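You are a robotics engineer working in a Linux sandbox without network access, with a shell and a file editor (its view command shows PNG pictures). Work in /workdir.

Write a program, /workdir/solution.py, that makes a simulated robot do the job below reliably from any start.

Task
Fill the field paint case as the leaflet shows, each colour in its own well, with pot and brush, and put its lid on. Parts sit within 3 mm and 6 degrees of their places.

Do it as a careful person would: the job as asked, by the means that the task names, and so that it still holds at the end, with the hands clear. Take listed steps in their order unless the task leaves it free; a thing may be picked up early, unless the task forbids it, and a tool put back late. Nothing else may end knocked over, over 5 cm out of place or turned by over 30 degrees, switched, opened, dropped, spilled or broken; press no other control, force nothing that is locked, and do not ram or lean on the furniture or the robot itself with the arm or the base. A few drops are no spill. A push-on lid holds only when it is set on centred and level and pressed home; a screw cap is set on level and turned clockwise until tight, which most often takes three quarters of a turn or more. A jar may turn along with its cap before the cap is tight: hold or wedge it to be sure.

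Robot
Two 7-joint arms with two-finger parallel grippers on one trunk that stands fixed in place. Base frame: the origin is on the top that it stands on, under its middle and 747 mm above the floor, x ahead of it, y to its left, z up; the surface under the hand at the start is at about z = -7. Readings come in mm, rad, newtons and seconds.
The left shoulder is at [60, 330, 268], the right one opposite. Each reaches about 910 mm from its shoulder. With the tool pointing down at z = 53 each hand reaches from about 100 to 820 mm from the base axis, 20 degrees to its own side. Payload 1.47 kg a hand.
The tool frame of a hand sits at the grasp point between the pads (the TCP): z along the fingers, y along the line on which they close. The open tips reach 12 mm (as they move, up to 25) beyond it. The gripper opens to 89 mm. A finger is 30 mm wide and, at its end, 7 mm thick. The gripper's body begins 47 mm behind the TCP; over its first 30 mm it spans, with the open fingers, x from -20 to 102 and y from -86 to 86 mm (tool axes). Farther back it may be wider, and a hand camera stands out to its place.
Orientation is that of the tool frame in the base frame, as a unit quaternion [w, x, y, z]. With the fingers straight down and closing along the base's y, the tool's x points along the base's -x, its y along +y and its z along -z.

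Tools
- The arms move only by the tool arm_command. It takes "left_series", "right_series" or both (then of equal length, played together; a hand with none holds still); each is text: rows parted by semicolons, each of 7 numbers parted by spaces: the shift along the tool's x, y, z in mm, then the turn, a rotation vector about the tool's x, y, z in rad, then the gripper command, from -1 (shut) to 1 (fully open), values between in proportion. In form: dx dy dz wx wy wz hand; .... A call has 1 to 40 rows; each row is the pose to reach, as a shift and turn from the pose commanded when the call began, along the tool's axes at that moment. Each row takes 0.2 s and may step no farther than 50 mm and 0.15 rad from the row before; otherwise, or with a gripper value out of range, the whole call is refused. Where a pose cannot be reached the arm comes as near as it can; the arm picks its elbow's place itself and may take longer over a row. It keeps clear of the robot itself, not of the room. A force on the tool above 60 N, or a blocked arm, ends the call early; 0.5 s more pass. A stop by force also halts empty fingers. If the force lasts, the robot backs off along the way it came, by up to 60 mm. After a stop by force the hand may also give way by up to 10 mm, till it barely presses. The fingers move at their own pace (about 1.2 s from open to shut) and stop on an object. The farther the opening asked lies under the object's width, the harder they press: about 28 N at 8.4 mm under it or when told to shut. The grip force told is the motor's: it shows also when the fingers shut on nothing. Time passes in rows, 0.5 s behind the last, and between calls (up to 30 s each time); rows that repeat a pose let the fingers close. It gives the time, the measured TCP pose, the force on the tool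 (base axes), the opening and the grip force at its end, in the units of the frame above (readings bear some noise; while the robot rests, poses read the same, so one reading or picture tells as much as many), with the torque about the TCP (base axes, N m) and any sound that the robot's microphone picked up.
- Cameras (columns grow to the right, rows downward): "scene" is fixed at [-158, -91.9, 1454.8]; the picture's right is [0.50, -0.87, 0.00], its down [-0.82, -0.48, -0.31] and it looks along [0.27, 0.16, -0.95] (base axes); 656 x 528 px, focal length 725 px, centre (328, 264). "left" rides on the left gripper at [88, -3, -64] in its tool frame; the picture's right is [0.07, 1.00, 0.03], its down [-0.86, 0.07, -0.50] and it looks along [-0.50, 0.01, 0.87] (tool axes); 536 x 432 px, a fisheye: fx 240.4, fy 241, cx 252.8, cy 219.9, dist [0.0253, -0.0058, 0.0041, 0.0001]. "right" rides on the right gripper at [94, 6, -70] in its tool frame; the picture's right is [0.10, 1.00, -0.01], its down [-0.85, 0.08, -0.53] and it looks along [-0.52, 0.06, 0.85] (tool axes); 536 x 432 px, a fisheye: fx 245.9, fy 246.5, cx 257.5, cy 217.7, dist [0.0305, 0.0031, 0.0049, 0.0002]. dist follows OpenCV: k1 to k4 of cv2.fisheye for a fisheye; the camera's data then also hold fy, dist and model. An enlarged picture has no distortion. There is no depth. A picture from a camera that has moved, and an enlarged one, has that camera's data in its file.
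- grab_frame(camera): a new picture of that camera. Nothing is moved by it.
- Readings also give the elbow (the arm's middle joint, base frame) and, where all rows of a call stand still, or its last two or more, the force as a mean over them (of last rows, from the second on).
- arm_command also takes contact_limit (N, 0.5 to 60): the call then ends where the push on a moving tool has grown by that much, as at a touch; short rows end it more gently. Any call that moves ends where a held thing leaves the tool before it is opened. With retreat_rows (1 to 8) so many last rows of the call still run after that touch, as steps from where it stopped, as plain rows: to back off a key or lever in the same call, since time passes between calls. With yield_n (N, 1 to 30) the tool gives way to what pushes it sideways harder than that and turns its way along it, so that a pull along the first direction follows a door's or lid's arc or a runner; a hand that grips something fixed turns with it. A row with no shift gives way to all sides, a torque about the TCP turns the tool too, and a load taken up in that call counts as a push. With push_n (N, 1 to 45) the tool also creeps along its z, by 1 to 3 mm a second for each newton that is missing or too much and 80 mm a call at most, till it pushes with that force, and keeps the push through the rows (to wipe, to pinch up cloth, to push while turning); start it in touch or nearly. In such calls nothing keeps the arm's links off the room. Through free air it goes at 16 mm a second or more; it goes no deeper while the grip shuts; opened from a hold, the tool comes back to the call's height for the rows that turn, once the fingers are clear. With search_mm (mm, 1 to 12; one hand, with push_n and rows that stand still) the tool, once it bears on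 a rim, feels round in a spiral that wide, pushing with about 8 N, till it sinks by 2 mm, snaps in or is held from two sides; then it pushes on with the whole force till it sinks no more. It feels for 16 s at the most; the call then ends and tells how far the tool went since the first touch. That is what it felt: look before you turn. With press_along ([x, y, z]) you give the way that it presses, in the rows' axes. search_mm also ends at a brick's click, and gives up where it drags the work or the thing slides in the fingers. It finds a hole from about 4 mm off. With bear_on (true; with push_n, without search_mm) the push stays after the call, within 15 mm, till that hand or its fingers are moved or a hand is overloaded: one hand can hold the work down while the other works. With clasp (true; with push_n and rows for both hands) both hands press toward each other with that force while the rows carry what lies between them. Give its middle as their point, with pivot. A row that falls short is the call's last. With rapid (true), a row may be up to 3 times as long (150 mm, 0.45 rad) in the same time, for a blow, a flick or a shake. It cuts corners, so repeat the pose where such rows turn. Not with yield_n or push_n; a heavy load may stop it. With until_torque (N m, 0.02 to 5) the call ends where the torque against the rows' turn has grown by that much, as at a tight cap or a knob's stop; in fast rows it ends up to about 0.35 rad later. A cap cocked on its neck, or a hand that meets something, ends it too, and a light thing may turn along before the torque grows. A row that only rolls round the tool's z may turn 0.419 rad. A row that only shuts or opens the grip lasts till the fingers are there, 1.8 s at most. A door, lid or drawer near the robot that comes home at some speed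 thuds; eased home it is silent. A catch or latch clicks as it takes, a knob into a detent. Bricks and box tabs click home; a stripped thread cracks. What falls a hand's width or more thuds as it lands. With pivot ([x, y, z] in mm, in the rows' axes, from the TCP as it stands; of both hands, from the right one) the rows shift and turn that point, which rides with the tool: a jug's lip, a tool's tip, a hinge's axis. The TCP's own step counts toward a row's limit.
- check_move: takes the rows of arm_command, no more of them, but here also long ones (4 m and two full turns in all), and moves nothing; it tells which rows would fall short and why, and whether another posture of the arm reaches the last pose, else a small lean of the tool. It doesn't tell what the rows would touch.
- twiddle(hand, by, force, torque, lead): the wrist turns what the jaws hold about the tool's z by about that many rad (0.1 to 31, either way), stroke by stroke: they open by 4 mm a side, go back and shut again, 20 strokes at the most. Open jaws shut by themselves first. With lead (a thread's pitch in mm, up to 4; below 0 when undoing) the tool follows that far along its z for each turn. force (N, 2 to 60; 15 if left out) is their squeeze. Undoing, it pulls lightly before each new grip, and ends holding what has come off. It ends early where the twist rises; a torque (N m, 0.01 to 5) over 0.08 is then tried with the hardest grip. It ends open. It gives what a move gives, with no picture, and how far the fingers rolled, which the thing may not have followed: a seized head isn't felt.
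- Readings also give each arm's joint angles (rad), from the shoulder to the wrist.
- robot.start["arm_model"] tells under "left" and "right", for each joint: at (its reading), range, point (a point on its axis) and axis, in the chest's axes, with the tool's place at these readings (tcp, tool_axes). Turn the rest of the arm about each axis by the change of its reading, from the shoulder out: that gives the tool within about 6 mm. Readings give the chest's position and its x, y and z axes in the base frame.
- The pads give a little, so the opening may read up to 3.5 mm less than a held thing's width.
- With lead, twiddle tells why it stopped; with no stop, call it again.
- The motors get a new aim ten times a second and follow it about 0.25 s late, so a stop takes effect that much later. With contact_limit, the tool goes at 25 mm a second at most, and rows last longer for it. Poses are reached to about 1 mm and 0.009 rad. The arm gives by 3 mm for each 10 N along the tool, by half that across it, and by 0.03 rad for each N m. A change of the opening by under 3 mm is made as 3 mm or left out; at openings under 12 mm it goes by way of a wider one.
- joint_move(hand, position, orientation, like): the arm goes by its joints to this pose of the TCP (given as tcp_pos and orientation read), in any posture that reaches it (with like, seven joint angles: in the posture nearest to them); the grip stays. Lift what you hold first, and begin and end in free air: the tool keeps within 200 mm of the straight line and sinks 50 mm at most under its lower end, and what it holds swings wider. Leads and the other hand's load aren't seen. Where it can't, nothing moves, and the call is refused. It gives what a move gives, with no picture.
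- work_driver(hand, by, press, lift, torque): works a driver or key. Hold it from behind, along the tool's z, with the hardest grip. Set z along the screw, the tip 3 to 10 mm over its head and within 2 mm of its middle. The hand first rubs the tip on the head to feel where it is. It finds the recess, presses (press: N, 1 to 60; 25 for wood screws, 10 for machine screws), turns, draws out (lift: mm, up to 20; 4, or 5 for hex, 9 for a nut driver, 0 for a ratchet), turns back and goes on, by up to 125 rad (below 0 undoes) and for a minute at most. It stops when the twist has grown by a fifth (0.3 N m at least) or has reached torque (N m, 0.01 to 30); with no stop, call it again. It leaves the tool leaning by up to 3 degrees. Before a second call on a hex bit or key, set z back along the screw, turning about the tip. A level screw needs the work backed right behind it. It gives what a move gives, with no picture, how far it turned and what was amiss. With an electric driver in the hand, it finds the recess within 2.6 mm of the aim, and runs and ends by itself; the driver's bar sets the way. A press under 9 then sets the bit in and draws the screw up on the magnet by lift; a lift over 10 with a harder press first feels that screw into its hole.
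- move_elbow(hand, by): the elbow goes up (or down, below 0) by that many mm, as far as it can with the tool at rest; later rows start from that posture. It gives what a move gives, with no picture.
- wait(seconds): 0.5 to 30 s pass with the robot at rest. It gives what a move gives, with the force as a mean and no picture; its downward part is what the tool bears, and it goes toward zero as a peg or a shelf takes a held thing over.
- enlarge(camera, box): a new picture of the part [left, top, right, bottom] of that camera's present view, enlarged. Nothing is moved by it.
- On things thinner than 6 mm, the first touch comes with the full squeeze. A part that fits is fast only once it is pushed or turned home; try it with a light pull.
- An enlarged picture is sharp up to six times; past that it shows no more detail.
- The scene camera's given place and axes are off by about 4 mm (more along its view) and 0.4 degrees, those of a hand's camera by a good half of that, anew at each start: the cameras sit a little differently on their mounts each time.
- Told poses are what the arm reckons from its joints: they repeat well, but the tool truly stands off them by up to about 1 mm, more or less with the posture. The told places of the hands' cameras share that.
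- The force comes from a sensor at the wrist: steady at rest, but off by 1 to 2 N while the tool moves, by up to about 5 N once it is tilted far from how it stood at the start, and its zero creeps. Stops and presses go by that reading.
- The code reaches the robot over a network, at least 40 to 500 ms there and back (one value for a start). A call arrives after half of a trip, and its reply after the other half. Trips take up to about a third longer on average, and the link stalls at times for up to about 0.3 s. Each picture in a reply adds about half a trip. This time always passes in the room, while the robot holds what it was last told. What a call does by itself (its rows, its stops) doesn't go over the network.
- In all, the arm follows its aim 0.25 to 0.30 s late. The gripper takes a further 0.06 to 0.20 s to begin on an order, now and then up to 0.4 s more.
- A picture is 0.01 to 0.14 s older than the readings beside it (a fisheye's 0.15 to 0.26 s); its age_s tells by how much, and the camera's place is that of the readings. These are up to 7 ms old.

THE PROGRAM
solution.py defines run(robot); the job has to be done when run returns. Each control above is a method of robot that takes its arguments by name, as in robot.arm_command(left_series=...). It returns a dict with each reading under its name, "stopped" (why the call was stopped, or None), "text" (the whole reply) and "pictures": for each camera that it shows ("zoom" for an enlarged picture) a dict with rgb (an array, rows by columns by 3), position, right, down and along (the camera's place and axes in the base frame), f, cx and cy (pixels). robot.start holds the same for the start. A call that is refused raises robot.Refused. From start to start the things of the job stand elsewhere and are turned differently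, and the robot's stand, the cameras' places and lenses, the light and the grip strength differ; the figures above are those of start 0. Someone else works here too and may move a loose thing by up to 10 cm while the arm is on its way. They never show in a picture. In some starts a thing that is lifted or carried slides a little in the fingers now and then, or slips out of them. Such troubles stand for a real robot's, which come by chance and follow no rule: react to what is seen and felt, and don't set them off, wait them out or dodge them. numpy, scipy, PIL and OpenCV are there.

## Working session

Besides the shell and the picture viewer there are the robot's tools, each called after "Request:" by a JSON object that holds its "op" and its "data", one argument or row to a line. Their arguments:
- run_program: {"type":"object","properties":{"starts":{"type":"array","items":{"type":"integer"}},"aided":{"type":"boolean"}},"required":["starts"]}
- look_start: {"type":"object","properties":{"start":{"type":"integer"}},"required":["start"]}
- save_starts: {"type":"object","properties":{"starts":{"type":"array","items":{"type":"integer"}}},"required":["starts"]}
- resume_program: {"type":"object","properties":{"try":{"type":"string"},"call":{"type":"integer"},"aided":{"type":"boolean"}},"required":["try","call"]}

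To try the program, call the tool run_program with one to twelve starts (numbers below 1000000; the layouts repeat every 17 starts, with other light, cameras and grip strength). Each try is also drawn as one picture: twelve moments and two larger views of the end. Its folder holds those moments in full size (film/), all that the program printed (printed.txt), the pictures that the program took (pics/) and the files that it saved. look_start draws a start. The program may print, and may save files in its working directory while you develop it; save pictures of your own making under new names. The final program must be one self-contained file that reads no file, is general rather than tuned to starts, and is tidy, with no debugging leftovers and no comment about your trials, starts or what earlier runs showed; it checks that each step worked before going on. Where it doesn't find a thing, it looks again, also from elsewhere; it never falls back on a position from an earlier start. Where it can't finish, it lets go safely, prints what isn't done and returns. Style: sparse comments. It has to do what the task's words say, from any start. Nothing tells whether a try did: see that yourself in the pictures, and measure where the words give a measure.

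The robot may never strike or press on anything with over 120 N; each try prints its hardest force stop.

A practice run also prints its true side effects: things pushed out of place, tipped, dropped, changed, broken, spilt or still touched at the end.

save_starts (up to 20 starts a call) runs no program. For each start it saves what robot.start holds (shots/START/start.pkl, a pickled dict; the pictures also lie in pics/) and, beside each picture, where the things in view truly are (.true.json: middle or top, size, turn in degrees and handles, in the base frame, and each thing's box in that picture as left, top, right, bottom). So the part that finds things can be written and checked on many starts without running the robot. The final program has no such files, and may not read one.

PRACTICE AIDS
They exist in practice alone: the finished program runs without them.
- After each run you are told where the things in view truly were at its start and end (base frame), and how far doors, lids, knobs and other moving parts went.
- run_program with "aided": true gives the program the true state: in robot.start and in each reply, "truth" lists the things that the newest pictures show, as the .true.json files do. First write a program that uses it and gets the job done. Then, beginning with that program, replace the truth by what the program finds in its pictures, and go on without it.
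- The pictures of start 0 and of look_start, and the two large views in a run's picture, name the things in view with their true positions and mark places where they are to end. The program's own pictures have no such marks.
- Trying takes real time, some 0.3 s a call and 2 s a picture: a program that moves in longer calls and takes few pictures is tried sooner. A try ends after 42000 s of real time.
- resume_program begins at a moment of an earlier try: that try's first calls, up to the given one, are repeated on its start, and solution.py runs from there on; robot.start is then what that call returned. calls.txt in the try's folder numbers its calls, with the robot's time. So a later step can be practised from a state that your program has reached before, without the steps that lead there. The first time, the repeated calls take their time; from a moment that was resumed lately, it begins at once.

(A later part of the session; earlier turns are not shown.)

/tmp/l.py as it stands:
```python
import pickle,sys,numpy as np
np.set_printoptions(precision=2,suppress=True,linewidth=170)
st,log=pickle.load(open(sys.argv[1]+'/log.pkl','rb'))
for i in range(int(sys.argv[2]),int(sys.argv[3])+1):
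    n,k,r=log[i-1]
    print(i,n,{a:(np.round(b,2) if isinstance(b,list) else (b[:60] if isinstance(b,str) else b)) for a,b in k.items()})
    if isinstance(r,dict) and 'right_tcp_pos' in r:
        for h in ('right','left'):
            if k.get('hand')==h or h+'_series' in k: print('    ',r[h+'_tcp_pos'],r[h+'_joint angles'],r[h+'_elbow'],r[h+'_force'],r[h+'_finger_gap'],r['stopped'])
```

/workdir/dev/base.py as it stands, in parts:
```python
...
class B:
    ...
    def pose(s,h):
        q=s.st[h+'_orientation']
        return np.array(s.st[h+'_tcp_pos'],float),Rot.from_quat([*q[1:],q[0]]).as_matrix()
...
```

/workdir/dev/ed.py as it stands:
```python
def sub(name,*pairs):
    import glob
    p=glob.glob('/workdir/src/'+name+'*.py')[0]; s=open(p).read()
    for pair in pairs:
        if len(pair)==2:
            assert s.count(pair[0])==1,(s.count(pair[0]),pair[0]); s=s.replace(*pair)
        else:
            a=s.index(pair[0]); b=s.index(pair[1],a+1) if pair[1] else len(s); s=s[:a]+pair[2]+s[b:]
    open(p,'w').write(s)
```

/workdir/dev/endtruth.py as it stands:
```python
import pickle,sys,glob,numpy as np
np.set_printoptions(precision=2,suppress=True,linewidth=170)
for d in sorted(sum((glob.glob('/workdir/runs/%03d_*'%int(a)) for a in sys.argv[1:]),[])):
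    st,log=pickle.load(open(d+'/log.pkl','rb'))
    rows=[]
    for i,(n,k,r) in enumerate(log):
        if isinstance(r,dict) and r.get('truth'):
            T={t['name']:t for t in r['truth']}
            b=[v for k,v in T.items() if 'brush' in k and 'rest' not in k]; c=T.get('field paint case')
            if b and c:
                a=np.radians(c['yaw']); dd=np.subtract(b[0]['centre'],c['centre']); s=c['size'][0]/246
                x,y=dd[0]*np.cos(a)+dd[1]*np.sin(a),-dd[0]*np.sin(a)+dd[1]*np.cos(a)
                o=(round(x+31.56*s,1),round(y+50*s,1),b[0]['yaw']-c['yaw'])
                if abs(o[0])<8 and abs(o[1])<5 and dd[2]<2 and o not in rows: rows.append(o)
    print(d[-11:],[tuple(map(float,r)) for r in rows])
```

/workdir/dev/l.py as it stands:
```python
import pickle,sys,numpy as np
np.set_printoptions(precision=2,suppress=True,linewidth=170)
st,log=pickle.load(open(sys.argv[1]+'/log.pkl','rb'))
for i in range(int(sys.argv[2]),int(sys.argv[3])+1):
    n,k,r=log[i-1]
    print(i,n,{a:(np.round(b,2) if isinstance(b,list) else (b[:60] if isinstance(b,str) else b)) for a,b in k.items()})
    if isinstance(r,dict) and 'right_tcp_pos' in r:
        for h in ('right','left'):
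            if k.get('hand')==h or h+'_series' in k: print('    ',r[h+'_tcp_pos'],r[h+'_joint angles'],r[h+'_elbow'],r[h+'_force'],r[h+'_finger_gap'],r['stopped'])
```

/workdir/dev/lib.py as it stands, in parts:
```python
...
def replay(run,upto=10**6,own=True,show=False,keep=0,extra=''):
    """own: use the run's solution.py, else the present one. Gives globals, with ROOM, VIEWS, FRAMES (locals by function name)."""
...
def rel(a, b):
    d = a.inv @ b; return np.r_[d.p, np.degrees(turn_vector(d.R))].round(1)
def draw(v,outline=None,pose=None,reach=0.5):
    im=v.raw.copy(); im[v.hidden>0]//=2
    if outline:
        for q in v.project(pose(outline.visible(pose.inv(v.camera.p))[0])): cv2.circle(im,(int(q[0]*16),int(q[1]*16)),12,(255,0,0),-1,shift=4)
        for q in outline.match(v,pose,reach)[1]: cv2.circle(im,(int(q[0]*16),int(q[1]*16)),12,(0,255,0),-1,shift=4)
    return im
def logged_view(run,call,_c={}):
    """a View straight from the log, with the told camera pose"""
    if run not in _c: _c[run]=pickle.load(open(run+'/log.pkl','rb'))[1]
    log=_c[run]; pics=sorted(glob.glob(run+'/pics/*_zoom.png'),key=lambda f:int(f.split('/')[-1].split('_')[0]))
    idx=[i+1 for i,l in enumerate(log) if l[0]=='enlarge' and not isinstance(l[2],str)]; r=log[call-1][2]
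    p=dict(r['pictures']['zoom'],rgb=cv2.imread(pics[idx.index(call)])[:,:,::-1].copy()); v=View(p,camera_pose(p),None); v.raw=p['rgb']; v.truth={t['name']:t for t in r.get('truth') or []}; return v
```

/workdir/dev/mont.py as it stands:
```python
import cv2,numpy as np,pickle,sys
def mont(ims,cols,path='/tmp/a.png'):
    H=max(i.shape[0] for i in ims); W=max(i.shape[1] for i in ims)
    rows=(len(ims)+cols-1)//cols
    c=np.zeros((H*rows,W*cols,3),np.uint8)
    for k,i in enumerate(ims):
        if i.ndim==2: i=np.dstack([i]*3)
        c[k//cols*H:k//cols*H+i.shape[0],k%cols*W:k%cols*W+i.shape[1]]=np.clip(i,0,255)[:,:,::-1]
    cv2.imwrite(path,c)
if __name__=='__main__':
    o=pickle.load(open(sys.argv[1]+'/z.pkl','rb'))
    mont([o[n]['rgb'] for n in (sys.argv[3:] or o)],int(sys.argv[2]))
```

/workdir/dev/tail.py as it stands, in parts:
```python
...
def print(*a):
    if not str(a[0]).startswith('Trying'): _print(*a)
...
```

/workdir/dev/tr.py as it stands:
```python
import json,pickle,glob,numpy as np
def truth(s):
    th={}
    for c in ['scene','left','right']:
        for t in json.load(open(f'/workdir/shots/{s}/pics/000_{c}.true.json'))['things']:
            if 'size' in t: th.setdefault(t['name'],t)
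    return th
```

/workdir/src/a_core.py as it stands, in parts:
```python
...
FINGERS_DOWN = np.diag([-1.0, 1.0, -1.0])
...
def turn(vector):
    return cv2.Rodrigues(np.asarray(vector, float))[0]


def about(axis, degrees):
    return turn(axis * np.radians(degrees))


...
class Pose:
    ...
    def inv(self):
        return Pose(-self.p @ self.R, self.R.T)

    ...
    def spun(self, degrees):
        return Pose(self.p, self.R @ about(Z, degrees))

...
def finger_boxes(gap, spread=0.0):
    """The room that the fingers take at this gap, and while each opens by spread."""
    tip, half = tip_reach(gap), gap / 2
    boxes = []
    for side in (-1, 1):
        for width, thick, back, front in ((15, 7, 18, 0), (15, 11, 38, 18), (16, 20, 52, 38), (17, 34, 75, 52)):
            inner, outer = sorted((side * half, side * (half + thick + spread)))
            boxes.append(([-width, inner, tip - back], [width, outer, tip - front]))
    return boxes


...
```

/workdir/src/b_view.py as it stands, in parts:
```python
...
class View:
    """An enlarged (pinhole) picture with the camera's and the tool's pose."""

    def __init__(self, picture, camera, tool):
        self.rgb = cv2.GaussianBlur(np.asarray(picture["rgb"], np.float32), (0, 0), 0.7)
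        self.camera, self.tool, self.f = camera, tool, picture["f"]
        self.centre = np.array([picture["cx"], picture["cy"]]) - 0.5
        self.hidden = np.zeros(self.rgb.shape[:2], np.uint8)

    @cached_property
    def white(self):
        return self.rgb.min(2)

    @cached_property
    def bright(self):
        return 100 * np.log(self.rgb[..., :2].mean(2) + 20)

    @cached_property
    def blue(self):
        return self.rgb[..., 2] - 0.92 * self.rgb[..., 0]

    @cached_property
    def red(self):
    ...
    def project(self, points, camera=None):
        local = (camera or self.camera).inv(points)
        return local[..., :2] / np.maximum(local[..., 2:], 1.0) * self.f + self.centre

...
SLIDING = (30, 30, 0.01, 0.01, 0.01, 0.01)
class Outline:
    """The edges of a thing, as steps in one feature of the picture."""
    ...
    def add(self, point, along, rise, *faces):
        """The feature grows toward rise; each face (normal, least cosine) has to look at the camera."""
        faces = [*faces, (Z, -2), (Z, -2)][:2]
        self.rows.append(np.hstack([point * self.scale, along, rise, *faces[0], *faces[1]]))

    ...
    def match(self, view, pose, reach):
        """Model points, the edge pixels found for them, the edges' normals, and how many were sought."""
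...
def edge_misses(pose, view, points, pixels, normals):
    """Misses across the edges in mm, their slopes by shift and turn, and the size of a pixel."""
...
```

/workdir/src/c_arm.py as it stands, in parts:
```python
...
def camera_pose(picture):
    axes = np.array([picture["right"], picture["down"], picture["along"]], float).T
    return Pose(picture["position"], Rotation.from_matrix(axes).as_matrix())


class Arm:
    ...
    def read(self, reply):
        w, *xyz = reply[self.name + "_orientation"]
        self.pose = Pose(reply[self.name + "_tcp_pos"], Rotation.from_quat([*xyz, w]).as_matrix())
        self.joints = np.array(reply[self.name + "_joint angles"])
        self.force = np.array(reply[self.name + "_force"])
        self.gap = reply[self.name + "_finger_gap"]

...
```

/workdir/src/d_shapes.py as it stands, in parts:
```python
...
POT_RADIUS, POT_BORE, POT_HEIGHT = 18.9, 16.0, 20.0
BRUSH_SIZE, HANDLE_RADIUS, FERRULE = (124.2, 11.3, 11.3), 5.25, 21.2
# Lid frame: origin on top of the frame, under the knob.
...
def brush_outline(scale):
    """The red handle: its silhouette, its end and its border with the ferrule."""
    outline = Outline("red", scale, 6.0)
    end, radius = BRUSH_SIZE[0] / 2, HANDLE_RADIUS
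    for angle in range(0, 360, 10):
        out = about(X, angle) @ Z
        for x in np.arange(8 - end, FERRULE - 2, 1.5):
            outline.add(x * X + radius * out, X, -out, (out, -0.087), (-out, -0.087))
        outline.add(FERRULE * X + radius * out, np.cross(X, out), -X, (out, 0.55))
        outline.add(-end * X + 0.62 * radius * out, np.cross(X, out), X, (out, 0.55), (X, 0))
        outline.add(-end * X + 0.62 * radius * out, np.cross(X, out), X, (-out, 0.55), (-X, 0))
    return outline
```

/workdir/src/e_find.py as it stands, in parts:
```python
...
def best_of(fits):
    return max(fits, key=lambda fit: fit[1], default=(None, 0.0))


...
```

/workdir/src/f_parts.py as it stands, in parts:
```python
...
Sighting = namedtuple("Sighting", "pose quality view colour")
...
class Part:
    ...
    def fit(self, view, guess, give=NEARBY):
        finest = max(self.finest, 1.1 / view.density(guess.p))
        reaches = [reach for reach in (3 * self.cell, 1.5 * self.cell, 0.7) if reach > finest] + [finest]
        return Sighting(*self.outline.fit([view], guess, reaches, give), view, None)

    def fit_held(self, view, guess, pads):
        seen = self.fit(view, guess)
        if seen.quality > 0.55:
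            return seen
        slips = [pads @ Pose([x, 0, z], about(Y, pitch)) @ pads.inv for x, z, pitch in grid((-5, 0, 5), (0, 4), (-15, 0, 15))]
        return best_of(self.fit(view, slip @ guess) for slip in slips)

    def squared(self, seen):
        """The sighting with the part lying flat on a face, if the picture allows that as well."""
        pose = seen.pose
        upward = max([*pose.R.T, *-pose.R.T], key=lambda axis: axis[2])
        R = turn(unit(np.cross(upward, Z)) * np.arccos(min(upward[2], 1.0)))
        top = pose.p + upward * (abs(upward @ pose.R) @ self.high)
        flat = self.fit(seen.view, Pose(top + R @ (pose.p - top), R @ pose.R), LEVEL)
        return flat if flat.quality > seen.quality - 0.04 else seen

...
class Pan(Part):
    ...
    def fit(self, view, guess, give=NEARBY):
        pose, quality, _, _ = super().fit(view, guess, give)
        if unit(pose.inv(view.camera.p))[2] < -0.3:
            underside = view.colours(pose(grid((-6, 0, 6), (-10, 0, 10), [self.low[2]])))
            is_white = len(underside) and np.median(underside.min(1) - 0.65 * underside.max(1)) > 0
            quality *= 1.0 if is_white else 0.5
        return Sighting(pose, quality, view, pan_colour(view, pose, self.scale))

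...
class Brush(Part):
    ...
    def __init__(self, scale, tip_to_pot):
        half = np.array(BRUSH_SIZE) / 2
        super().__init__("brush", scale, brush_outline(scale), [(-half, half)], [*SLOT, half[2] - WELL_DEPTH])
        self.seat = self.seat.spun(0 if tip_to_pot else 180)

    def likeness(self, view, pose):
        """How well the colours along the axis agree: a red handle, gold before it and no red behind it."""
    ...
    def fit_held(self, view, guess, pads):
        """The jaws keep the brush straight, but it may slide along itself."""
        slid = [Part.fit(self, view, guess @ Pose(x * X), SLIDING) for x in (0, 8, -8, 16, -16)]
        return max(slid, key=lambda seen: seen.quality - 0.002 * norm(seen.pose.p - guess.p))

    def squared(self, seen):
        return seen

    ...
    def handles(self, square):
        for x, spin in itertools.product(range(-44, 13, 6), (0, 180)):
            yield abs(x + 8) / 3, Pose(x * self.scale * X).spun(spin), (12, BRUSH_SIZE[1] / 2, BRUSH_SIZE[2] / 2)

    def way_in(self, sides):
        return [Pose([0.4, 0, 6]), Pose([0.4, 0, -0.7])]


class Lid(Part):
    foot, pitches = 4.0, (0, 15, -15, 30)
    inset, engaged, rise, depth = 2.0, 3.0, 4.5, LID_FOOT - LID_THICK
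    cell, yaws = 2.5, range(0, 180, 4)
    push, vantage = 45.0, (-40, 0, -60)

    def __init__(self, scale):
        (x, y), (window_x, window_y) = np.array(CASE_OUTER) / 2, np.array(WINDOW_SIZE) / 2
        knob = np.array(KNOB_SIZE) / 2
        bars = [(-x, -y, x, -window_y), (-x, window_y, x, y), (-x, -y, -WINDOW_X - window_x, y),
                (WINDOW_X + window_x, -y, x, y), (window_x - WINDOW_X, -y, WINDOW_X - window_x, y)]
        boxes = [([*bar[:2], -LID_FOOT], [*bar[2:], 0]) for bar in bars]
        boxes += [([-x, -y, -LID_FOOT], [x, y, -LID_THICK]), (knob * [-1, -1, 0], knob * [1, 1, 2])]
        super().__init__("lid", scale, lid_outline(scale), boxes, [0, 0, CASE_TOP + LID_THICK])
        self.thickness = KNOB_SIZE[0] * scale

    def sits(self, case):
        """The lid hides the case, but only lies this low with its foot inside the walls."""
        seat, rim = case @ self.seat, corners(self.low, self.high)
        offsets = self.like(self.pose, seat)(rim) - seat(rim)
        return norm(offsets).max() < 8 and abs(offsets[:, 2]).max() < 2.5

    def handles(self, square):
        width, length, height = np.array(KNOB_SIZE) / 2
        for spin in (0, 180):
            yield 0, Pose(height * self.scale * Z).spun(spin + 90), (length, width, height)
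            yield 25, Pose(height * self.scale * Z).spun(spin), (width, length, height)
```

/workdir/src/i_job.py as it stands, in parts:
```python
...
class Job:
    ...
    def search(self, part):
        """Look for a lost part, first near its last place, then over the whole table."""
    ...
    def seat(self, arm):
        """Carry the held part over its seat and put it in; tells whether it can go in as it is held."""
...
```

View /tmp/a.png

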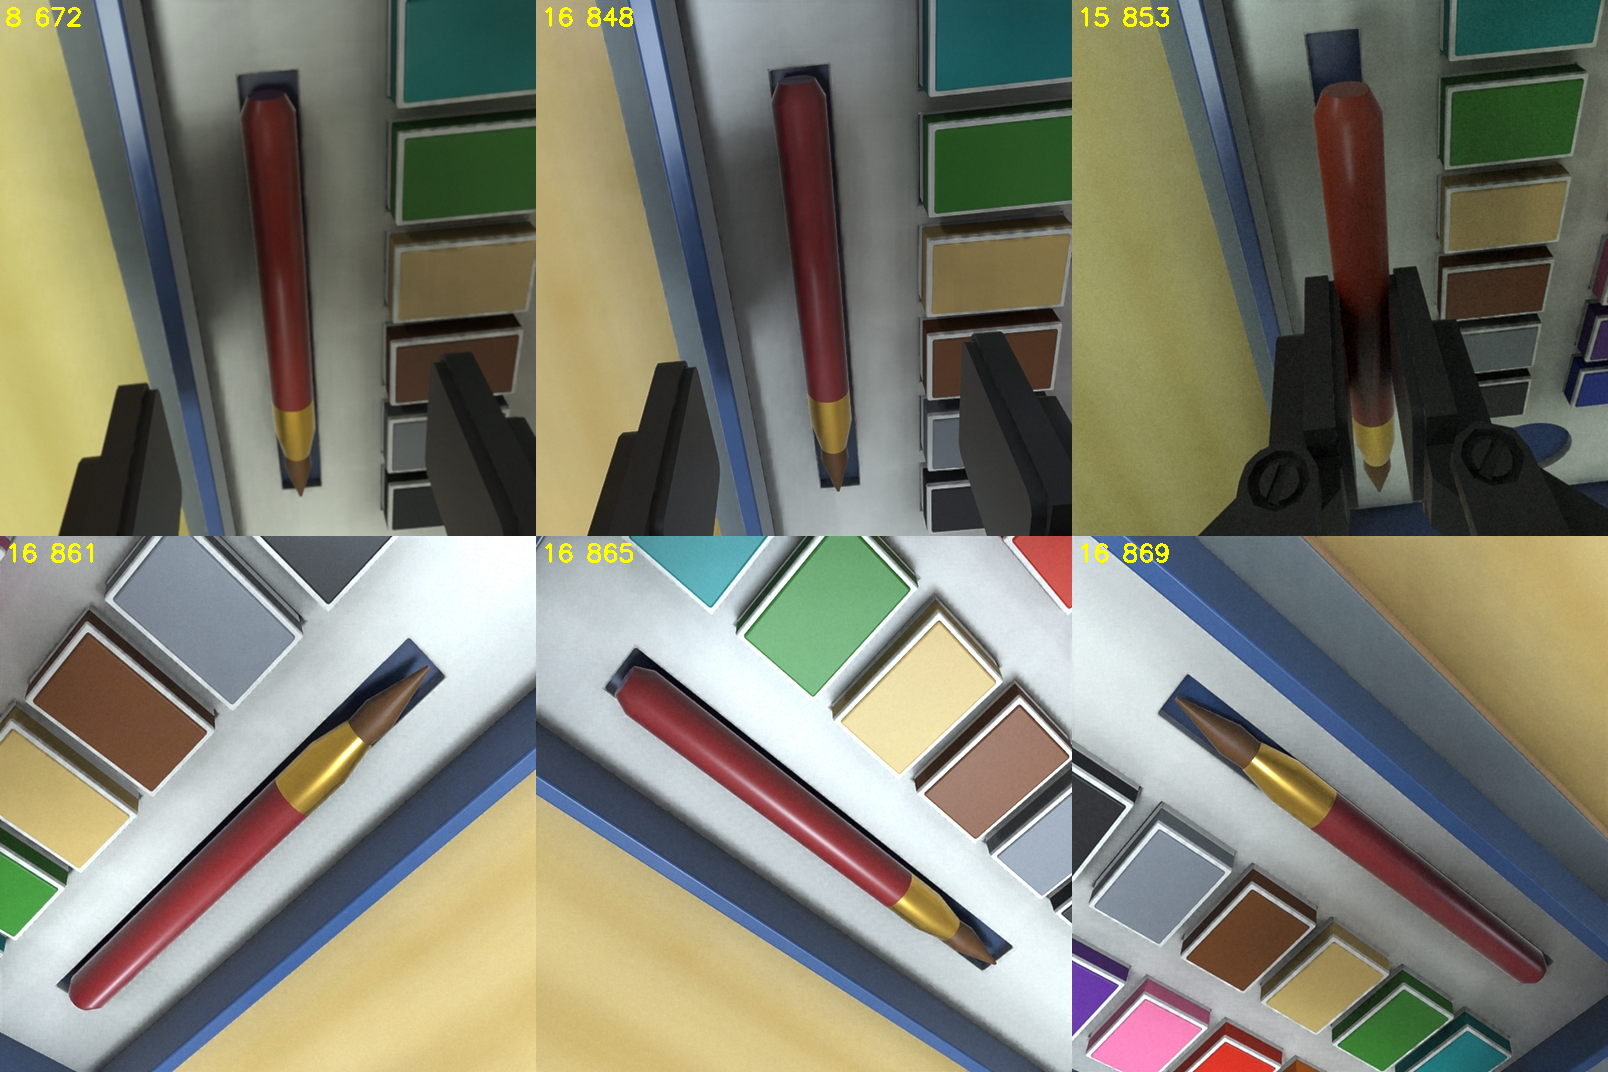

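```bash
cd /workdir && cat > /tmp/e.py <<'E'
exec(open('/workdir/dev/ed.py').read())
sub('a',("((15, 7, 18, 0), (15, 11, 38, 18),","((15, 7, 8, 0), (15, 14, 38, 8),"))
sub('b',("""    @cached_property
    def warm(self):""","""    @cached_property
    def gold(self):
        return 200 * np.maximum(self.rgb[..., 1] - 1.2 * self.rgb[..., 2], 0) / (self.rgb[..., 1] + 150)

    @cached_property
    def warm(self):"""))
sub('d',("BRUSH_SIZE, HANDLE_RADIUS, FERRULE = (124.2, 11.3, 11.3), 5.25, 21.2","BRUSH_SIZE, HANDLE_RADIUS = (124.2, 11.3, 11.3), 5.25\nFERRULE, FERRULE_END, TUFT_RADIUS = 21.2, 42.3, 3.65"),
("(-out, 0.55), (-X, 0))\n    return outline\n",'''(-out, 0.55), (-X, 0.5))
    return outline


def ferrule_outline(scale):
    outline = Outline("gold", scale, 4.0)
    for angle in range(0, 360, 10):
        out = about(X, angle) @ Z
        for x in np.arange(FERRULE + 2, FERRULE_END - 1, 1.5):
            radius = np.interp(x, (FERRULE + 11, FERRULE_END), (HANDLE_RADIUS, TUFT_RADIUS))
            outline.add(x * X + radius * out, X, -out, (out, -0.087), (-out, -0.087))
    for angle in range(0, 360, 4):
        out = about(X, angle) @ Z
        outline.add(FERRULE * X + HANDLE_RADIUS * out, np.cross(X, out), X, (out, 0.4))
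        outline.add(FERRULE_END * X + TUFT_RADIUS * out, np.cross(X, out), -X, (out, 0.4))
    return outline
'''))
sub('f',("        self.seat = self.seat.spun(0 if tip_to_pot else 180)\n","        self.seat = self.seat.spun(0 if tip_to_pot else 180)\n        self.ferrule = ferrule_outline(scale)\n"),
('        """The jaws keep the brush straight, but','    def squared(self, seen):\n        return seen','''        """The jaws shade the handle and keep it straight, but it may slide along itself."""
        slid = (self.ferrule.fit([view], guess @ Pose(x * X), (5, 2.5, 1.2), SLIDING) for x in range(-16, 17, 8))
        return Sighting(*best_of(slid), view, None)

'''),
("[Pose([0.4, 0, 6]), Pose([0.4, 0, -0.7])]","[Pose(6 * Z), Pose(-0.7 * Z)]"),
("range(-44, 13, 6)","range(-44, 5, 6)"),
("push, vantage = 45.0,","push, vantage = 44.0,"))
E
python /tmp/e.py; sed -n 1,60p src/e_find.py; cat > /tmp/m.py <<'E'
exec(open('/workdir/dev/lib.py').read())
import re
ims=[]
for d in sorted(glob.glob('/workdir/runs/02[234]_*')):
    L=open(d+'/notes.txt').read().splitlines()
    sc=[float(l.split()[-1])/246 for l in L if ' calib ' in l][-1]
    B=Brush(sc,True); g=None
    for l in L:
        if 'grip brush' in l:
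            r=np.array(re.search(r'\[(.*)\]',l).group(1).split(),float); hand=l.split()[4]
            g=Pose(R=FINGERS_DOWN)@Pose(r[:3],turn(np.radians(r[3:])))
        if 'held brush' in l:
            c=int(l.split()[0][1:]); v=logged_view(d,c)
            st=pickle.load(open(d+'/log.pkl','rb'))[0]
            class F: start=st
            w,*xyz=st[hand+'_orientation']; tm=Pose(st[hand+'_tcp_pos'],Rotation.from_quat([*xyz,w]).as_matrix()).inv@camera_pose(st['pictures'][hand])
            tool=v.camera@tm.inv; guess=tool@g.inv
            s=B.fit_held(v,guess,None); print(d[-11:],c,hand,'old',l.split('brush')[1][:24],'new %.2f'%s.quality,rel(guess,s.pose)[:3])
            q=v.project(s.pose(32*X)).astype(int); im=draw(v,B.ferrule,s.pose,1.2); im=np.pad(im,((80,80),(80,80),(0,0)))[q[1]:q[1]+160,q[0]+20:q[0]+140]; ims.append(cv2.resize(im,None,fx=1.6,fy=1.6))
mont(ims,8)
E
python /tmp/m.py
```

```text
# ---------------------------------------------------------------- finding things

def directions(vectors, signed):
    """Where the sign of an edge is open, the angles are doubled."""
    x, y = vectors[..., 0], vectors[..., 1]
    return vectors if signed else np.stack([x * x - y * y, 2 * x * y], -1)


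def plan_slopes(views, outline, z, low, high, cell):
    """Directions of the feature's slopes on a map of the level z, from all these views."""
    xs, ys = np.meshgrid(np.arange(low[0], high[0], cell), np.arange(low[1], high[1], cell))
    places = np.dstack([xs, ys, np.full_like(xs, z)])
    total, count = np.zeros((*xs.shape, 2), np.float32), np.zeros(xs.shape, np.float32)
    for view in views:
        pixels = view.project(places)
        shown = cv2.erode(view.shows(pixels).astype(np.uint8), np.ones((5, 5)))
        if not shown.any():
            continue
        blur = 0.6 * cell * np.median(view.density(places[shown > 0]))
        level = sample(cv2.GaussianBlur(getattr(view, outline.feature), (0, 0), blur), pixels)
        slopes = np.dstack([cv2.Sobel(level, -1, 1, 0), cv2.Sobel(level, -1, 0, 1)]) / 4
        slopes /= np.hypot(norm(slopes), outline.contrast)[..., None]
        total += directions(slopes, outline.signed) * shown[..., None]
        count += shown
    return total / np.maximum(count, 1)[..., None]


def likely_places(views, outline, z, low, high, cell, yaws, count=4):
    """Level poses within these bounds at which the outline agrees best with the pictures."""
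    points, _, rise = outline.visible(1e4 * Z)
    half = int(norm(points[:, :2]).max() / cell) + 2
    slopes = plan_slopes(views, outline, z + np.median(points[:, 2]),
                         np.subtract(low[:2], half * cell), np.add(high[:2], (half + 1) * cell), cell)
    best, best_yaw = -np.inf, 0.0
    for yaw in yaws:
        R = about(Z, yaw)
        at = np.round(points @ R.T / cell).astype(int) + half
        stamp = np.zeros((2 * half + 1, 2 * half + 1, 2), np.float32)
        np.add.at(stamp, (at[:, 1], at[:, 0]), directions((rise @ R.T)[:, :2], outline.signed))
        score = cv2.matchTemplate(slopes, stamp, cv2.TM_CCORR)
        best, best_yaw = np.maximum(best, score), np.where(score > best, yaw, best_yaw)
    for _ in range(count):
        row, column = np.unravel_index(best.argmax(), best.shape)
        yield Pose([low[0] + column * cell, low[1] + row * cell, z], about(Z, best_yaw[row, column]))
        cv2.circle(best, (int(column), int(row)), int(14 / cell), -1e6, -1)


def best_of(fits):
    return max(fits, key=lambda fit: fit[1], default=(None, 0.0))


def four_corners(contour):
    hull = cv2.convexHull(contour).astype(np.float32)
    if len(hull) < 4:
        return None
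    quad = cv2.approxPolyN(hull, 4).reshape(-1, 2)
    return quad if cv2.contourArea(contour) > 0.72 * cv2.contourArea(quad) else None


def even_patches(view, z):
/022_start0 649 left old  0.68 [ 0.3 -0.   0.  -0 new 0.81 [-3.7 -2.1  0. ]
/022_start1 629 left old  0.89 [-0.8 -0.5 -0.1  0 new 0.51 [-0.3  3.3  0.5]
/022_start2 587 left old  0.54 [-0.1  0.  -0.  -0 new 0.82 [-3.4  1.3  0. ]
/022_start3 689 left old  0.49 [14.7  0.2  0.  -0 new 0.53 [-3.4  0.6 -0. ]
/022_start3 694 left old  0.51 [-15.4  -0.4   0.  new 0.54 [-3.   0.6 -0. ]
/022_start3 699 left old  0.45 [-0.   0.4  0.   0 new 0.52 [-3.1  0.6  0. ]
/022_start4 512 left old  0.71 [ 0.1 -0.4 -0.  -0 new 0.78 [-1.1 -2.1 -0. ]
/022_start5 609 right old  0.77 [ 0.9 -0.5  0.   0 new 0.63 [11.1 -0.5  0. ]
023_start10 651 right old  0.67 [-0.2  0.2 -0.   0 new 0.79 [ 7.3  2.8 -0. ]
023_start11 678 left old  0.52 [16.1  0.2  0.   0 new 0.58 [1.1 2.  0. ]
023_start11 683 left old  0.61 [-15.7  -0.1  -0.  new 0.58 [1.1 2.  0. ]
023_start11 688 left old  0.53 [-0.   0.1  0.  -0 new 0.58 [1. 2. 0.]
023_start12 556 left old  0.72 [ 0.4  0.2  0.   0 new 0.83 [0.4 0.4 0. ]
/023_start6 1095 right old  0.74 [ 0.1 -0.2 -0.  -0 new 0.64 [ 1. -1. -0.]
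/023_start8 1656 left old  0.86 [-0.8  0.   0.1 -0 new 0.54 [-5.2 -0.8  0.1]
/023_start8 1688 left old  0.50 [ 0.  -0.5 -0.  -0 new 0.52 [-4.5 -0.7  0. ]
/023_start9 789 left old  0.47 [-0.2 -0.7  0.   0 new 0.55 [ 1.  -2.1 -0. ]
024_start14 668 left old  0.33 [-16.    2.6   0.4 new 0.54 [-0.1 -0.3 -0. ]
024_start14 670 left old  0.31 [-8.4  2.6  0.4  0 new 0.54 [-0.1 -0.3 -0. ]
024_start14 709 left old  0.39 [ 0.4  0.2  0.   0 new 0.53 [-0.2 -0.4 -0.1]
024_start15 775 left old  0.30 [ 0.   0.1 -0.  -0 new 0.45 [-0.3 -5.5  0. ]
024_start15 777 left old  0.31 [ 0.   0.1 -0.  -0 new 0.46 [-0.3 -5.6  0. ]
024_start15 853 right old  0.67 [ 1.6 -0.   0.   0 new 0.78 [ 2.8  1.2 -0. ]
024_start16 808 left old  0.53 [-0.8 -0.   0.   0 new 0.83 [-1.1 -0.9  0. ]
024_start16 1000 left old  0.73 [ 0.2  0.1 -0.1  0 new 0.83 [-0.  -0.9 -0. ]
/024_start8 638 left old  0.46 [-1.4 -1.   0.  -0 new 0.50 [-5.5 -0.9  0. ]
/024_start8 708 left old  0.58 [-0.8 -0.4  0.   0 new 0.51 [-4.7 -0.8 -0. ]
/024_start9 801 left old  0.47 [-0.3 -0.8  0.   0 new 0.57 [ 0.4 -2.1 -0. ]
```

View /tmp/a.png

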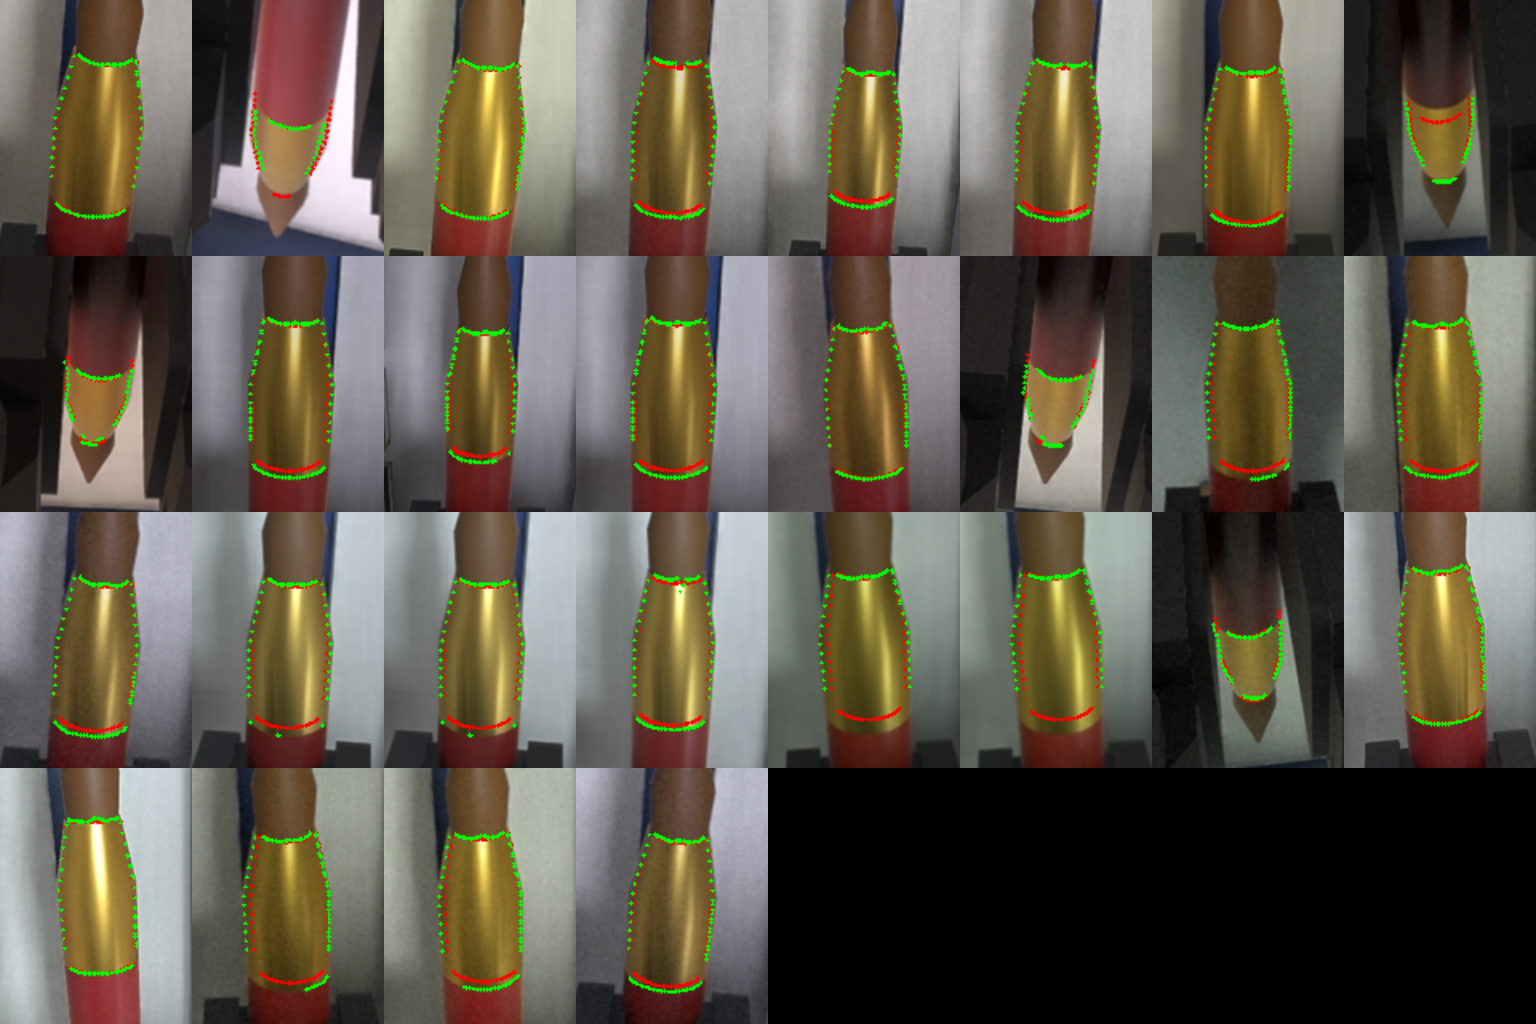

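```bash
cd /workdir && cat > /tmp/mounts.py <<'E'
exec(open('/workdir/dev/lib.py').read())
out={}
for d in sorted(glob.glob('/workdir/runs/02[234]_*')):
    L=open(d+'/notes.txt').read().splitlines()
    n=[int(l.split()[0][1:]) for l in L if ' touch ' in l][-1]
    G=replay(d,n+1,keep=10**6); out[d]={a.name:(a.mount.p,a.mount.R,a.told_mount.p,a.told_mount.R) for a in G['ROOM'].arms}
pickle.dump(out,open('/workdir/dev/mounts.pkl','wb'))
E
time python /tmp/mounts.py | sort | uniq -c
cat > /tmp/m.py <<'E'
exec(open('/workdir/dev/lib.py').read())
import re
M=pickle.load(open('/workdir/dev/mounts.pkl','rb'))
for d in sorted(glob.glob('/workdir/runs/02[234]_*')):
    L=open(d+'/notes.txt').read().splitlines()
    sc=[float(l.split()[-1])/246 for l in L if ' calib ' in l][-1]
    B=Brush(sc,True); g=None
    for l in L:
        if 'grip brush' in l:
            r=np.array(re.search(r'\[(.*)\]',l).group(1).split(),float); hand=l.split()[4]
            g=Pose(R=FINGERS_DOWN)@Pose(r[:3],turn(np.radians(r[3:])))
        if 'held brush' in l:
            c=int(l.split()[0][1:]); v=logged_view(d,c); m=M[d][hand]
            tool=v.camera@Pose(*m[2:]).inv; v.camera=tool@Pose(*m[:2]); guess=tool@g.inv
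            s=B.fit_held(v,guess,None)
            pts,px,nr,_=B.ferrule.match(v,s.pose,2.0); ms=edge_misses(s.pose,v,pts,px,nr)[0]
            a=abs(pts[:,0]/sc-FERRULE)<.01; b=abs(pts[:,0]/sc-FERRULE_END)<.01; sl=[np.median(ms[~a&~b&(abs(pts[:,0]/sc-x)<2)]) for x in (25,29,33,37,40)]
            print(d[-11:],c,hand,'old',l.split('brush')[1][:18],'new %.2f'%s.quality,rel(guess,s.pose)[:2],np.round([np.median(ms[a]),np.median(ms[b])],2),np.round(sl,2))
E
python /tmp/m.py 2>/dev/null
```

```text
      1 Trying again: the left hand met something
     18 end
/022_start0 649 left old  0.68 [ 0.3 -0.    new 0.81 [0.4 0.2] [0.17 0.1 ] [ 0.21  0.19  0.19  0.07 -0.02]
/022_start1 629 left old  0.89 [-0.8 -0.5 - new 0.56 [ 1.1 -0.4] [-0.01   nan] [-0.16 -0.32 -0.38 -0.16 -0.15]
/022_start2 587 left old  0.54 [-0.1  0.  - new 0.82 [ 0.1 -0. ] [0.27 0.12] [ 0.18  0.19  0.19  0.11 -0.03]
/022_start3 689 left old  0.49 [14.7  0.2   new 0.77 [-0.4  0.3] [0.28 0.21] [ 0.18  0.21  0.15  0.08 -0.03]
/022_start3 694 left old  0.51 [-15.4  -0.4 new 0.81 [-0.4  0.3] [0.32 0.21] [ 0.19  0.22  0.13  0.02 -0.04]
/022_start3 699 left old  0.45 [-0.   0.4   new 0.79 [-0.4  0.3] [0.28 0.18] [ 0.16  0.2   0.14  0.08 -0.02]
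/022_start4 512 left old  0.71 [ 0.1 -0.4 - new 0.83 [ 0.4 -0. ] [0.29 0.18] [ 0.21  0.2   0.17  0.03 -0.05]
/022_start5 609 right old  0.77 [ 0.9 -0.5   new 0.70 [ 0.2 -0.3] [0.11 1.08] [0.17 0.09 0.14 0.47 0.41]
023_start10 651 right old  0.67 [-0.2  0.2 - new 0.74 [0.2 0.1] [-0.17 -0.46] [ 0.1  -0.14 -0.21  0.25  0.1 ]
023_start11 678 left old  0.52 [16.1  0.2   new 0.81 [0.5 0. ] [0.07 0.06] [ 0.09  0.07  0.04 -0.03 -0.14]
023_start11 683 left old  0.61 [-15.7  -0.1 new 0.81 [0.5 0.1] [0.13 0.07] [ 0.06  0.06  0.04 -0.02 -0.18]
023_start11 688 left old  0.53 [-0.   0.1   new 0.81 [0.5 0.1] [0.07 0.04] [ 0.08  0.08  0.05 -0.03 -0.15]
023_start12 556 left old  0.72 [ 0.4  0.2   new 0.82 [0.5 0.4] [0.08 0.05] [ 0.02  0.07  0.03 -0.07 -0.19]
/023_start6 1095 right old  0.74 [ 0.1 -0.2 - new 0.68 [-0.6 -0.1] [-0.04 -0.78] [ 0.01 -0.12 -0.05  0.08 -0.05]
/023_start8 1656 left old  0.86 [-0.8  0.    new 0.83 [-0.6 -0.2] [0.39 0.14] [ 0.11  0.16  0.12  0.01 -0.05]
/023_start8 1688 left old  0.50 [ 0.  -0.5 - new 0.82 [ 0.1 -0. ] [0.12 0.07] [ 0.18  0.16  0.16  0.08 -0.04]
/023_start9 789 left old  0.47 [-0.2 -0.7   new 0.82 [ 0.2 -0.2] [0.36 0.18] [ 0.07  0.05 -0.03 -0.12 -0.18]
024_start14 668 left old  0.33 [-16.    2.6 new 0.81 [ 0.5 -0.1] [0.21 0.11] [ 0.06  0.09  0.02 -0.01 -0.12]
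024_start14 670 left old  0.31 [-8.4  2.6   new 0.81 [ 0.5 -0.1] [0.19 0.1 ] [ 0.07  0.09  0.03 -0.02 -0.12]
024_start14 709 left old  0.39 [ 0.4  0.2   new 0.78 [ 0.4 -0.1] [ 0.01 -0.01] [-0.    0.   -0.03 -0.1  -0.21]
024_start15 775 left old  0.30 [ 0.   0.1 - new 0.81 [0.5 0.5] [0.41 0.14] [0.3  0.26 0.26 0.16 0.03]
024_start15 777 left old  0.31 [ 0.   0.1 - new 0.81 [0.5 0.5] [0.45 0.15] [0.29 0.26 0.26 0.17 0.02]
024_start15 853 right old  0.67 [ 1.6 -0.    new 0.76 [-1.3 -0.2] [0.09 0.25] [ 0.17 -0.1  -0.03  0.16 -0.03]
024_start16 808 left old  0.53 [-0.8 -0.    new 0.83 [-0.6  0.4] [0.17 0.12] [ 0.19  0.14  0.15  0.06 -0.09]
024_start16 1000 left old  0.73 [ 0.2  0.1 - new 0.82 [0.4 0.5] [0.06 0.01] [ 0.04  0.09  0.1   0.   -0.14]
/024_start8 638 left old  0.46 [-1.4 -1.    new 0.82 [-1.  -0.2] [0.31 0.15] [0.2  0.22 0.33 0.16 0.01]
/024_start8 708 left old  0.58 [-0.8 -0.4   new 0.83 [-0.6 -0.1] [0.24 0.14] [ 0.15  0.15  0.21  0.09 -0.01]
/024_start9 801 left old  0.47 [-0.3 -0.8   new 0.82 [-0.1 -0.1] [0.21 0.12] [ 0.09  0.09  0.01 -0.07 -0.15]
real	1m2.244s
user	1m6.549s
sys	0m0.951s
```

```bash
cd /workdir && grep -n "ferrule\|FERRULE_END" src/*.py | cut -c1-140; grep -n "TROUBLE" runs/024_start7/notes.txt | head -5; grep -B12 -m1 "fell short" runs/024_start7/notes.txt | cut -c1-220
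```

```text
src/d_shapes.py:16:FERRULE, FERRULE_END, TUFT_RADIUS = 21.2, 42.3, 3.65
src/d_shapes.py:89:    """The red handle: its silhouette, its end and its border with the ferrule."""
src/d_shapes.py:102:def ferrule_outline(scale):
src/d_shapes.py:106:        for x in np.arange(FERRULE + 2, FERRULE_END - 1, 1.5):
src/d_shapes.py:107:            radius = np.interp(x, (FERRULE + 11, FERRULE_END), (HANDLE_RADIUS, TUFT_RADIUS))
src/d_shapes.py:112:        outline.add(FERRULE_END * X + TUFT_RADIUS * out, np.cross(X, out), -X, (out, 0.4))
src/f_parts.py:166:        self.ferrule = ferrule_outline(scale)
src/f_parts.py:186:        slid = (self.ferrule.fit([view], guess @ Pose(x * X), (5, 2.5, 1.2), SLIDING) for x in range(-16, 17, 8))
108:#263 t261 TROUBLE the pan 4 is not where it was
109:#266 t265 TROUBLE the left hand fell short
110:#269 t268 TROUBLE the left hand fell short
111:#272 t272 TROUBLE the left hand fell short
112:#275 t275 TROUBLE the left hand fell short
#250 t242 no stand left 12.92
#250 t242 no stand left 14.97
#250 t242 no stand left 14.99
#252 t242 CHECK left hand would fall short: row 1 (row 1: the arm would meet the other arm; short by 57.0 mm and 0.262 rad; no clear posture reaches the last pose from here; it does with the tool turned by [-0.227, 0
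#252 t242 no stand left 15.72
#252 t242 no stand left 16.72
#253 t242 CHECK left hand would fall short: row 1 (row 1: the arm would meet the other arm; short by 26.0 mm and 0.07 rad; no clear posture reaches the last pose from here; it does with the tool turned by [-0.14, -0.
#253 t242 no stand left 17.28
#253 t242 no stand left 18.29
#255 t242 grip pan 4 left 18.52 31.70 8.00 [  3.7   0.  -24.8   0.   20.    0. ]
#263 t261 exam pan 4 [  34.42 -211.24    3.3 ] 0.00 0.00 [0. 0. 0. 0. 0. 0.]
#263 t261 TROUBLE the pan 4 is not where it was
#266 t265 TROUBLE the left hand fell short
```

```bash
cd /workdir && python dev/l.py runs/024_start7 256 270 | cut -c1-230; python - <<'E'
import pickle
st,log=pickle.load(open('/workdir/runs/024_start7/log.pkl','rb'))
print(log[265][2]['text'][:600])
E
```

```text
256 arm_command {'left_series': '0.00000 0.00000 0.00000 0.00000 0.00000 0.00000 0.25446'}
     [338.7, 64.7, 77.2] [0.846, -0.007, -0.086, 2.541, 0.002, 0.609, -1.004] [97.1, 294.9, 561.1] [-0.3, -0.2, 0.5] 55.6 None
257 check_move {'left_series': '325.91648 254.81101 16.84792 0.21615 0.30305 -1.20808 0.2544'}
258 arm_command {'left_series': '0.05326 0.03308 -19.99990 0.00000 0.00000 0.00000 0.25446;0.'}
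     [339.4, 64.9, 116.9] [0.84, -0.106, -0.08, 2.508, -0.01, 0.74, -0.995] [77.1, 317.0, 564.8] [-0.1, -0.4, 0.4] 55.6 None
259 joint_move {'hand': 'left', 'position': array([ 151.97, -106.67,  171.04]), 'orientation': array([ 0.05,  0.95, -0.26,  0.17]), 'like': array([ 1.46, -0.13,  0.  ,  2.43, -0.45,  0.67,  1.25])}
     [151.5, -107.1, 170.5] [1.307, -0.126, 0.147, 2.424, -0.417, 0.67, 1.22] [56.0, 314.1, 565.0] [-0.7, -0.3, 0.5] 55.6 None
260 joint_move {'hand': 'left', 'position': array([ 151.97, -106.67,  121.04]), 'orientation': array([ 0.05,  0.95, -0.26,  0.17]), 'like': array([ 1.44, -0.02,  0.  ,  2.47, -0.55,  0.53,  1.35])}
     [151.9, -107.0, 120.8] [1.274, -0.019, 0.161, 2.471, -0.553, 0.531, 1.353] [65.9, 282.7, 562.1] [-0.5, -0.7, 0.6] 55.6 None
261 check_move {'left_series': '-72.60533 150.09288 37.42449 0.00000 0.00000 0.00000 0.25446'}
262 arm_command {'left_series': '-2.07444 4.28837 1.06927 0.00000 0.00000 0.00000 0.25446;-4.', 'contact_limit': 7}
     [27.0, -207.5, 61.0] [1.595, 0.41, 0.126, 2.065, -0.66, 0.634, 1.698] [49.3, 165.9, 516.0] [-0.5, -0.6, 0.6] 55.6 None
263 enlarge {'camera': 'left', 'box': array([234, 186, 321, 274])}
264 arm_command {'left_series': '0.00000 0.00000 0.00000 0.00000 0.00000 0.00000 0.25446;0.00'}
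     [27.2, -207.4, 60.8] [1.595, 0.41, 0.124, 2.065, -0.661, 0.632, 1.7] [49.3, 165.9, 516.0] [-0.4, -0.6, 0.6] 55.6 None
265 arm_command {'left_series': '0.00000 0.00000 -8.33333 0.00000 0.00000 0.00000 0.25446;0.0'}
     [20.1, -202.1, 84.2] [1.593, 0.351, 0.148, 2.077, -0.625, 0.679, 1.676] [48.9, 181.1, 525.0] [-0.5, -0.8, 0.6] 55.6 None
266 arm_command {'left_series': '9.11394 0.00000 -25.04034 0.00000 0.00000 0.00000 0.25446;18'}
     [20.0, -201.8, 99.6] [1.587, 0.318, 0.161, 2.073, -0.599, 0.71, 1.648] [49.0, 189.0, 529.8] [-0.6, -0.4, 0.4] 55.6 None
267 arm_command {'left_series': '0.00000 0.00000 0.00000 0.00000 0.00000 0.00000 0.25446;0.00'}
     [20.0, -202.0, 99.8] [1.587, 0.318, 0.161, 2.073, -0.599, 0.71, 1.648] [49.0, 189.0, 529.8] [-0.5, -0.6, 0.5] 55.6 None
268 arm_command {'left_series': '0.00000 0.00000 -8.33333 0.00000 0.00000 0.00000 0.25446;0.0'}
     [20.0, -202.0, 99.8] [1.587, 0.318, 0.161, 2.073, -0.599, 0.71, 1.648] [49.0, 189.0, 529.8] [-0.6, -0.4, 0.5] 55.6 None
269 arm_command {'left_series': '6.57492 0.04199 -17.84118 0.00000 0.00000 0.00000 0.25446;13'}
     [20.0, -202.0, 99.8] [1.587, 0.318, 0.161, 2.073, -0.599, 0.71, 1.648] [49.0, 189.0, 529.8] [-0.4, -0.7, 0.3] 55.6 None
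270 arm_command {'left_series': '0.00000 0.00000 0.00000 0.00000 0.00000 0.00000 0.25446;0.00'}
     [20.0, -202.0, 99.8] [1.587, 0.318, 0.161, 2.073, -0.599, 0.71, 1.648] [49.0, 189.0, 529.8] [-0.5, -0.4, 0.4] 55.6 None
t: 265.1
left_tcp_pos: [20.0, -201.8, 99.6]
left_orientation: [0.047, 0.949, -0.262, 0.168]
left_force: [-0.6, -0.4, 0.4]
left_wrist_torque: [0.06, -0.07, 0.03]
left_finger_gap: 55.6
left_grip_force: 0.0
left_joint angles: [1.587, 0.318, 0.161, 2.073, -0.599, 0.71, 1.648]
left_elbow: [49.0, 189.0, 529.8]
left hand out of reach, approached as far as the arm can: row 1 (row 1: the arm would meet the other arm; short by 11.0 mm and 0.0 rad)
right_tcp_pos: [348.0, -491.5, 240.0]
right_orientation: [0.0, 0.967, -0.255, -0.001]
right_force: [-0.2, 0.3, 0.1]
right_wrist_torque: [-0.03, -0.02, 0.0]
ri
```

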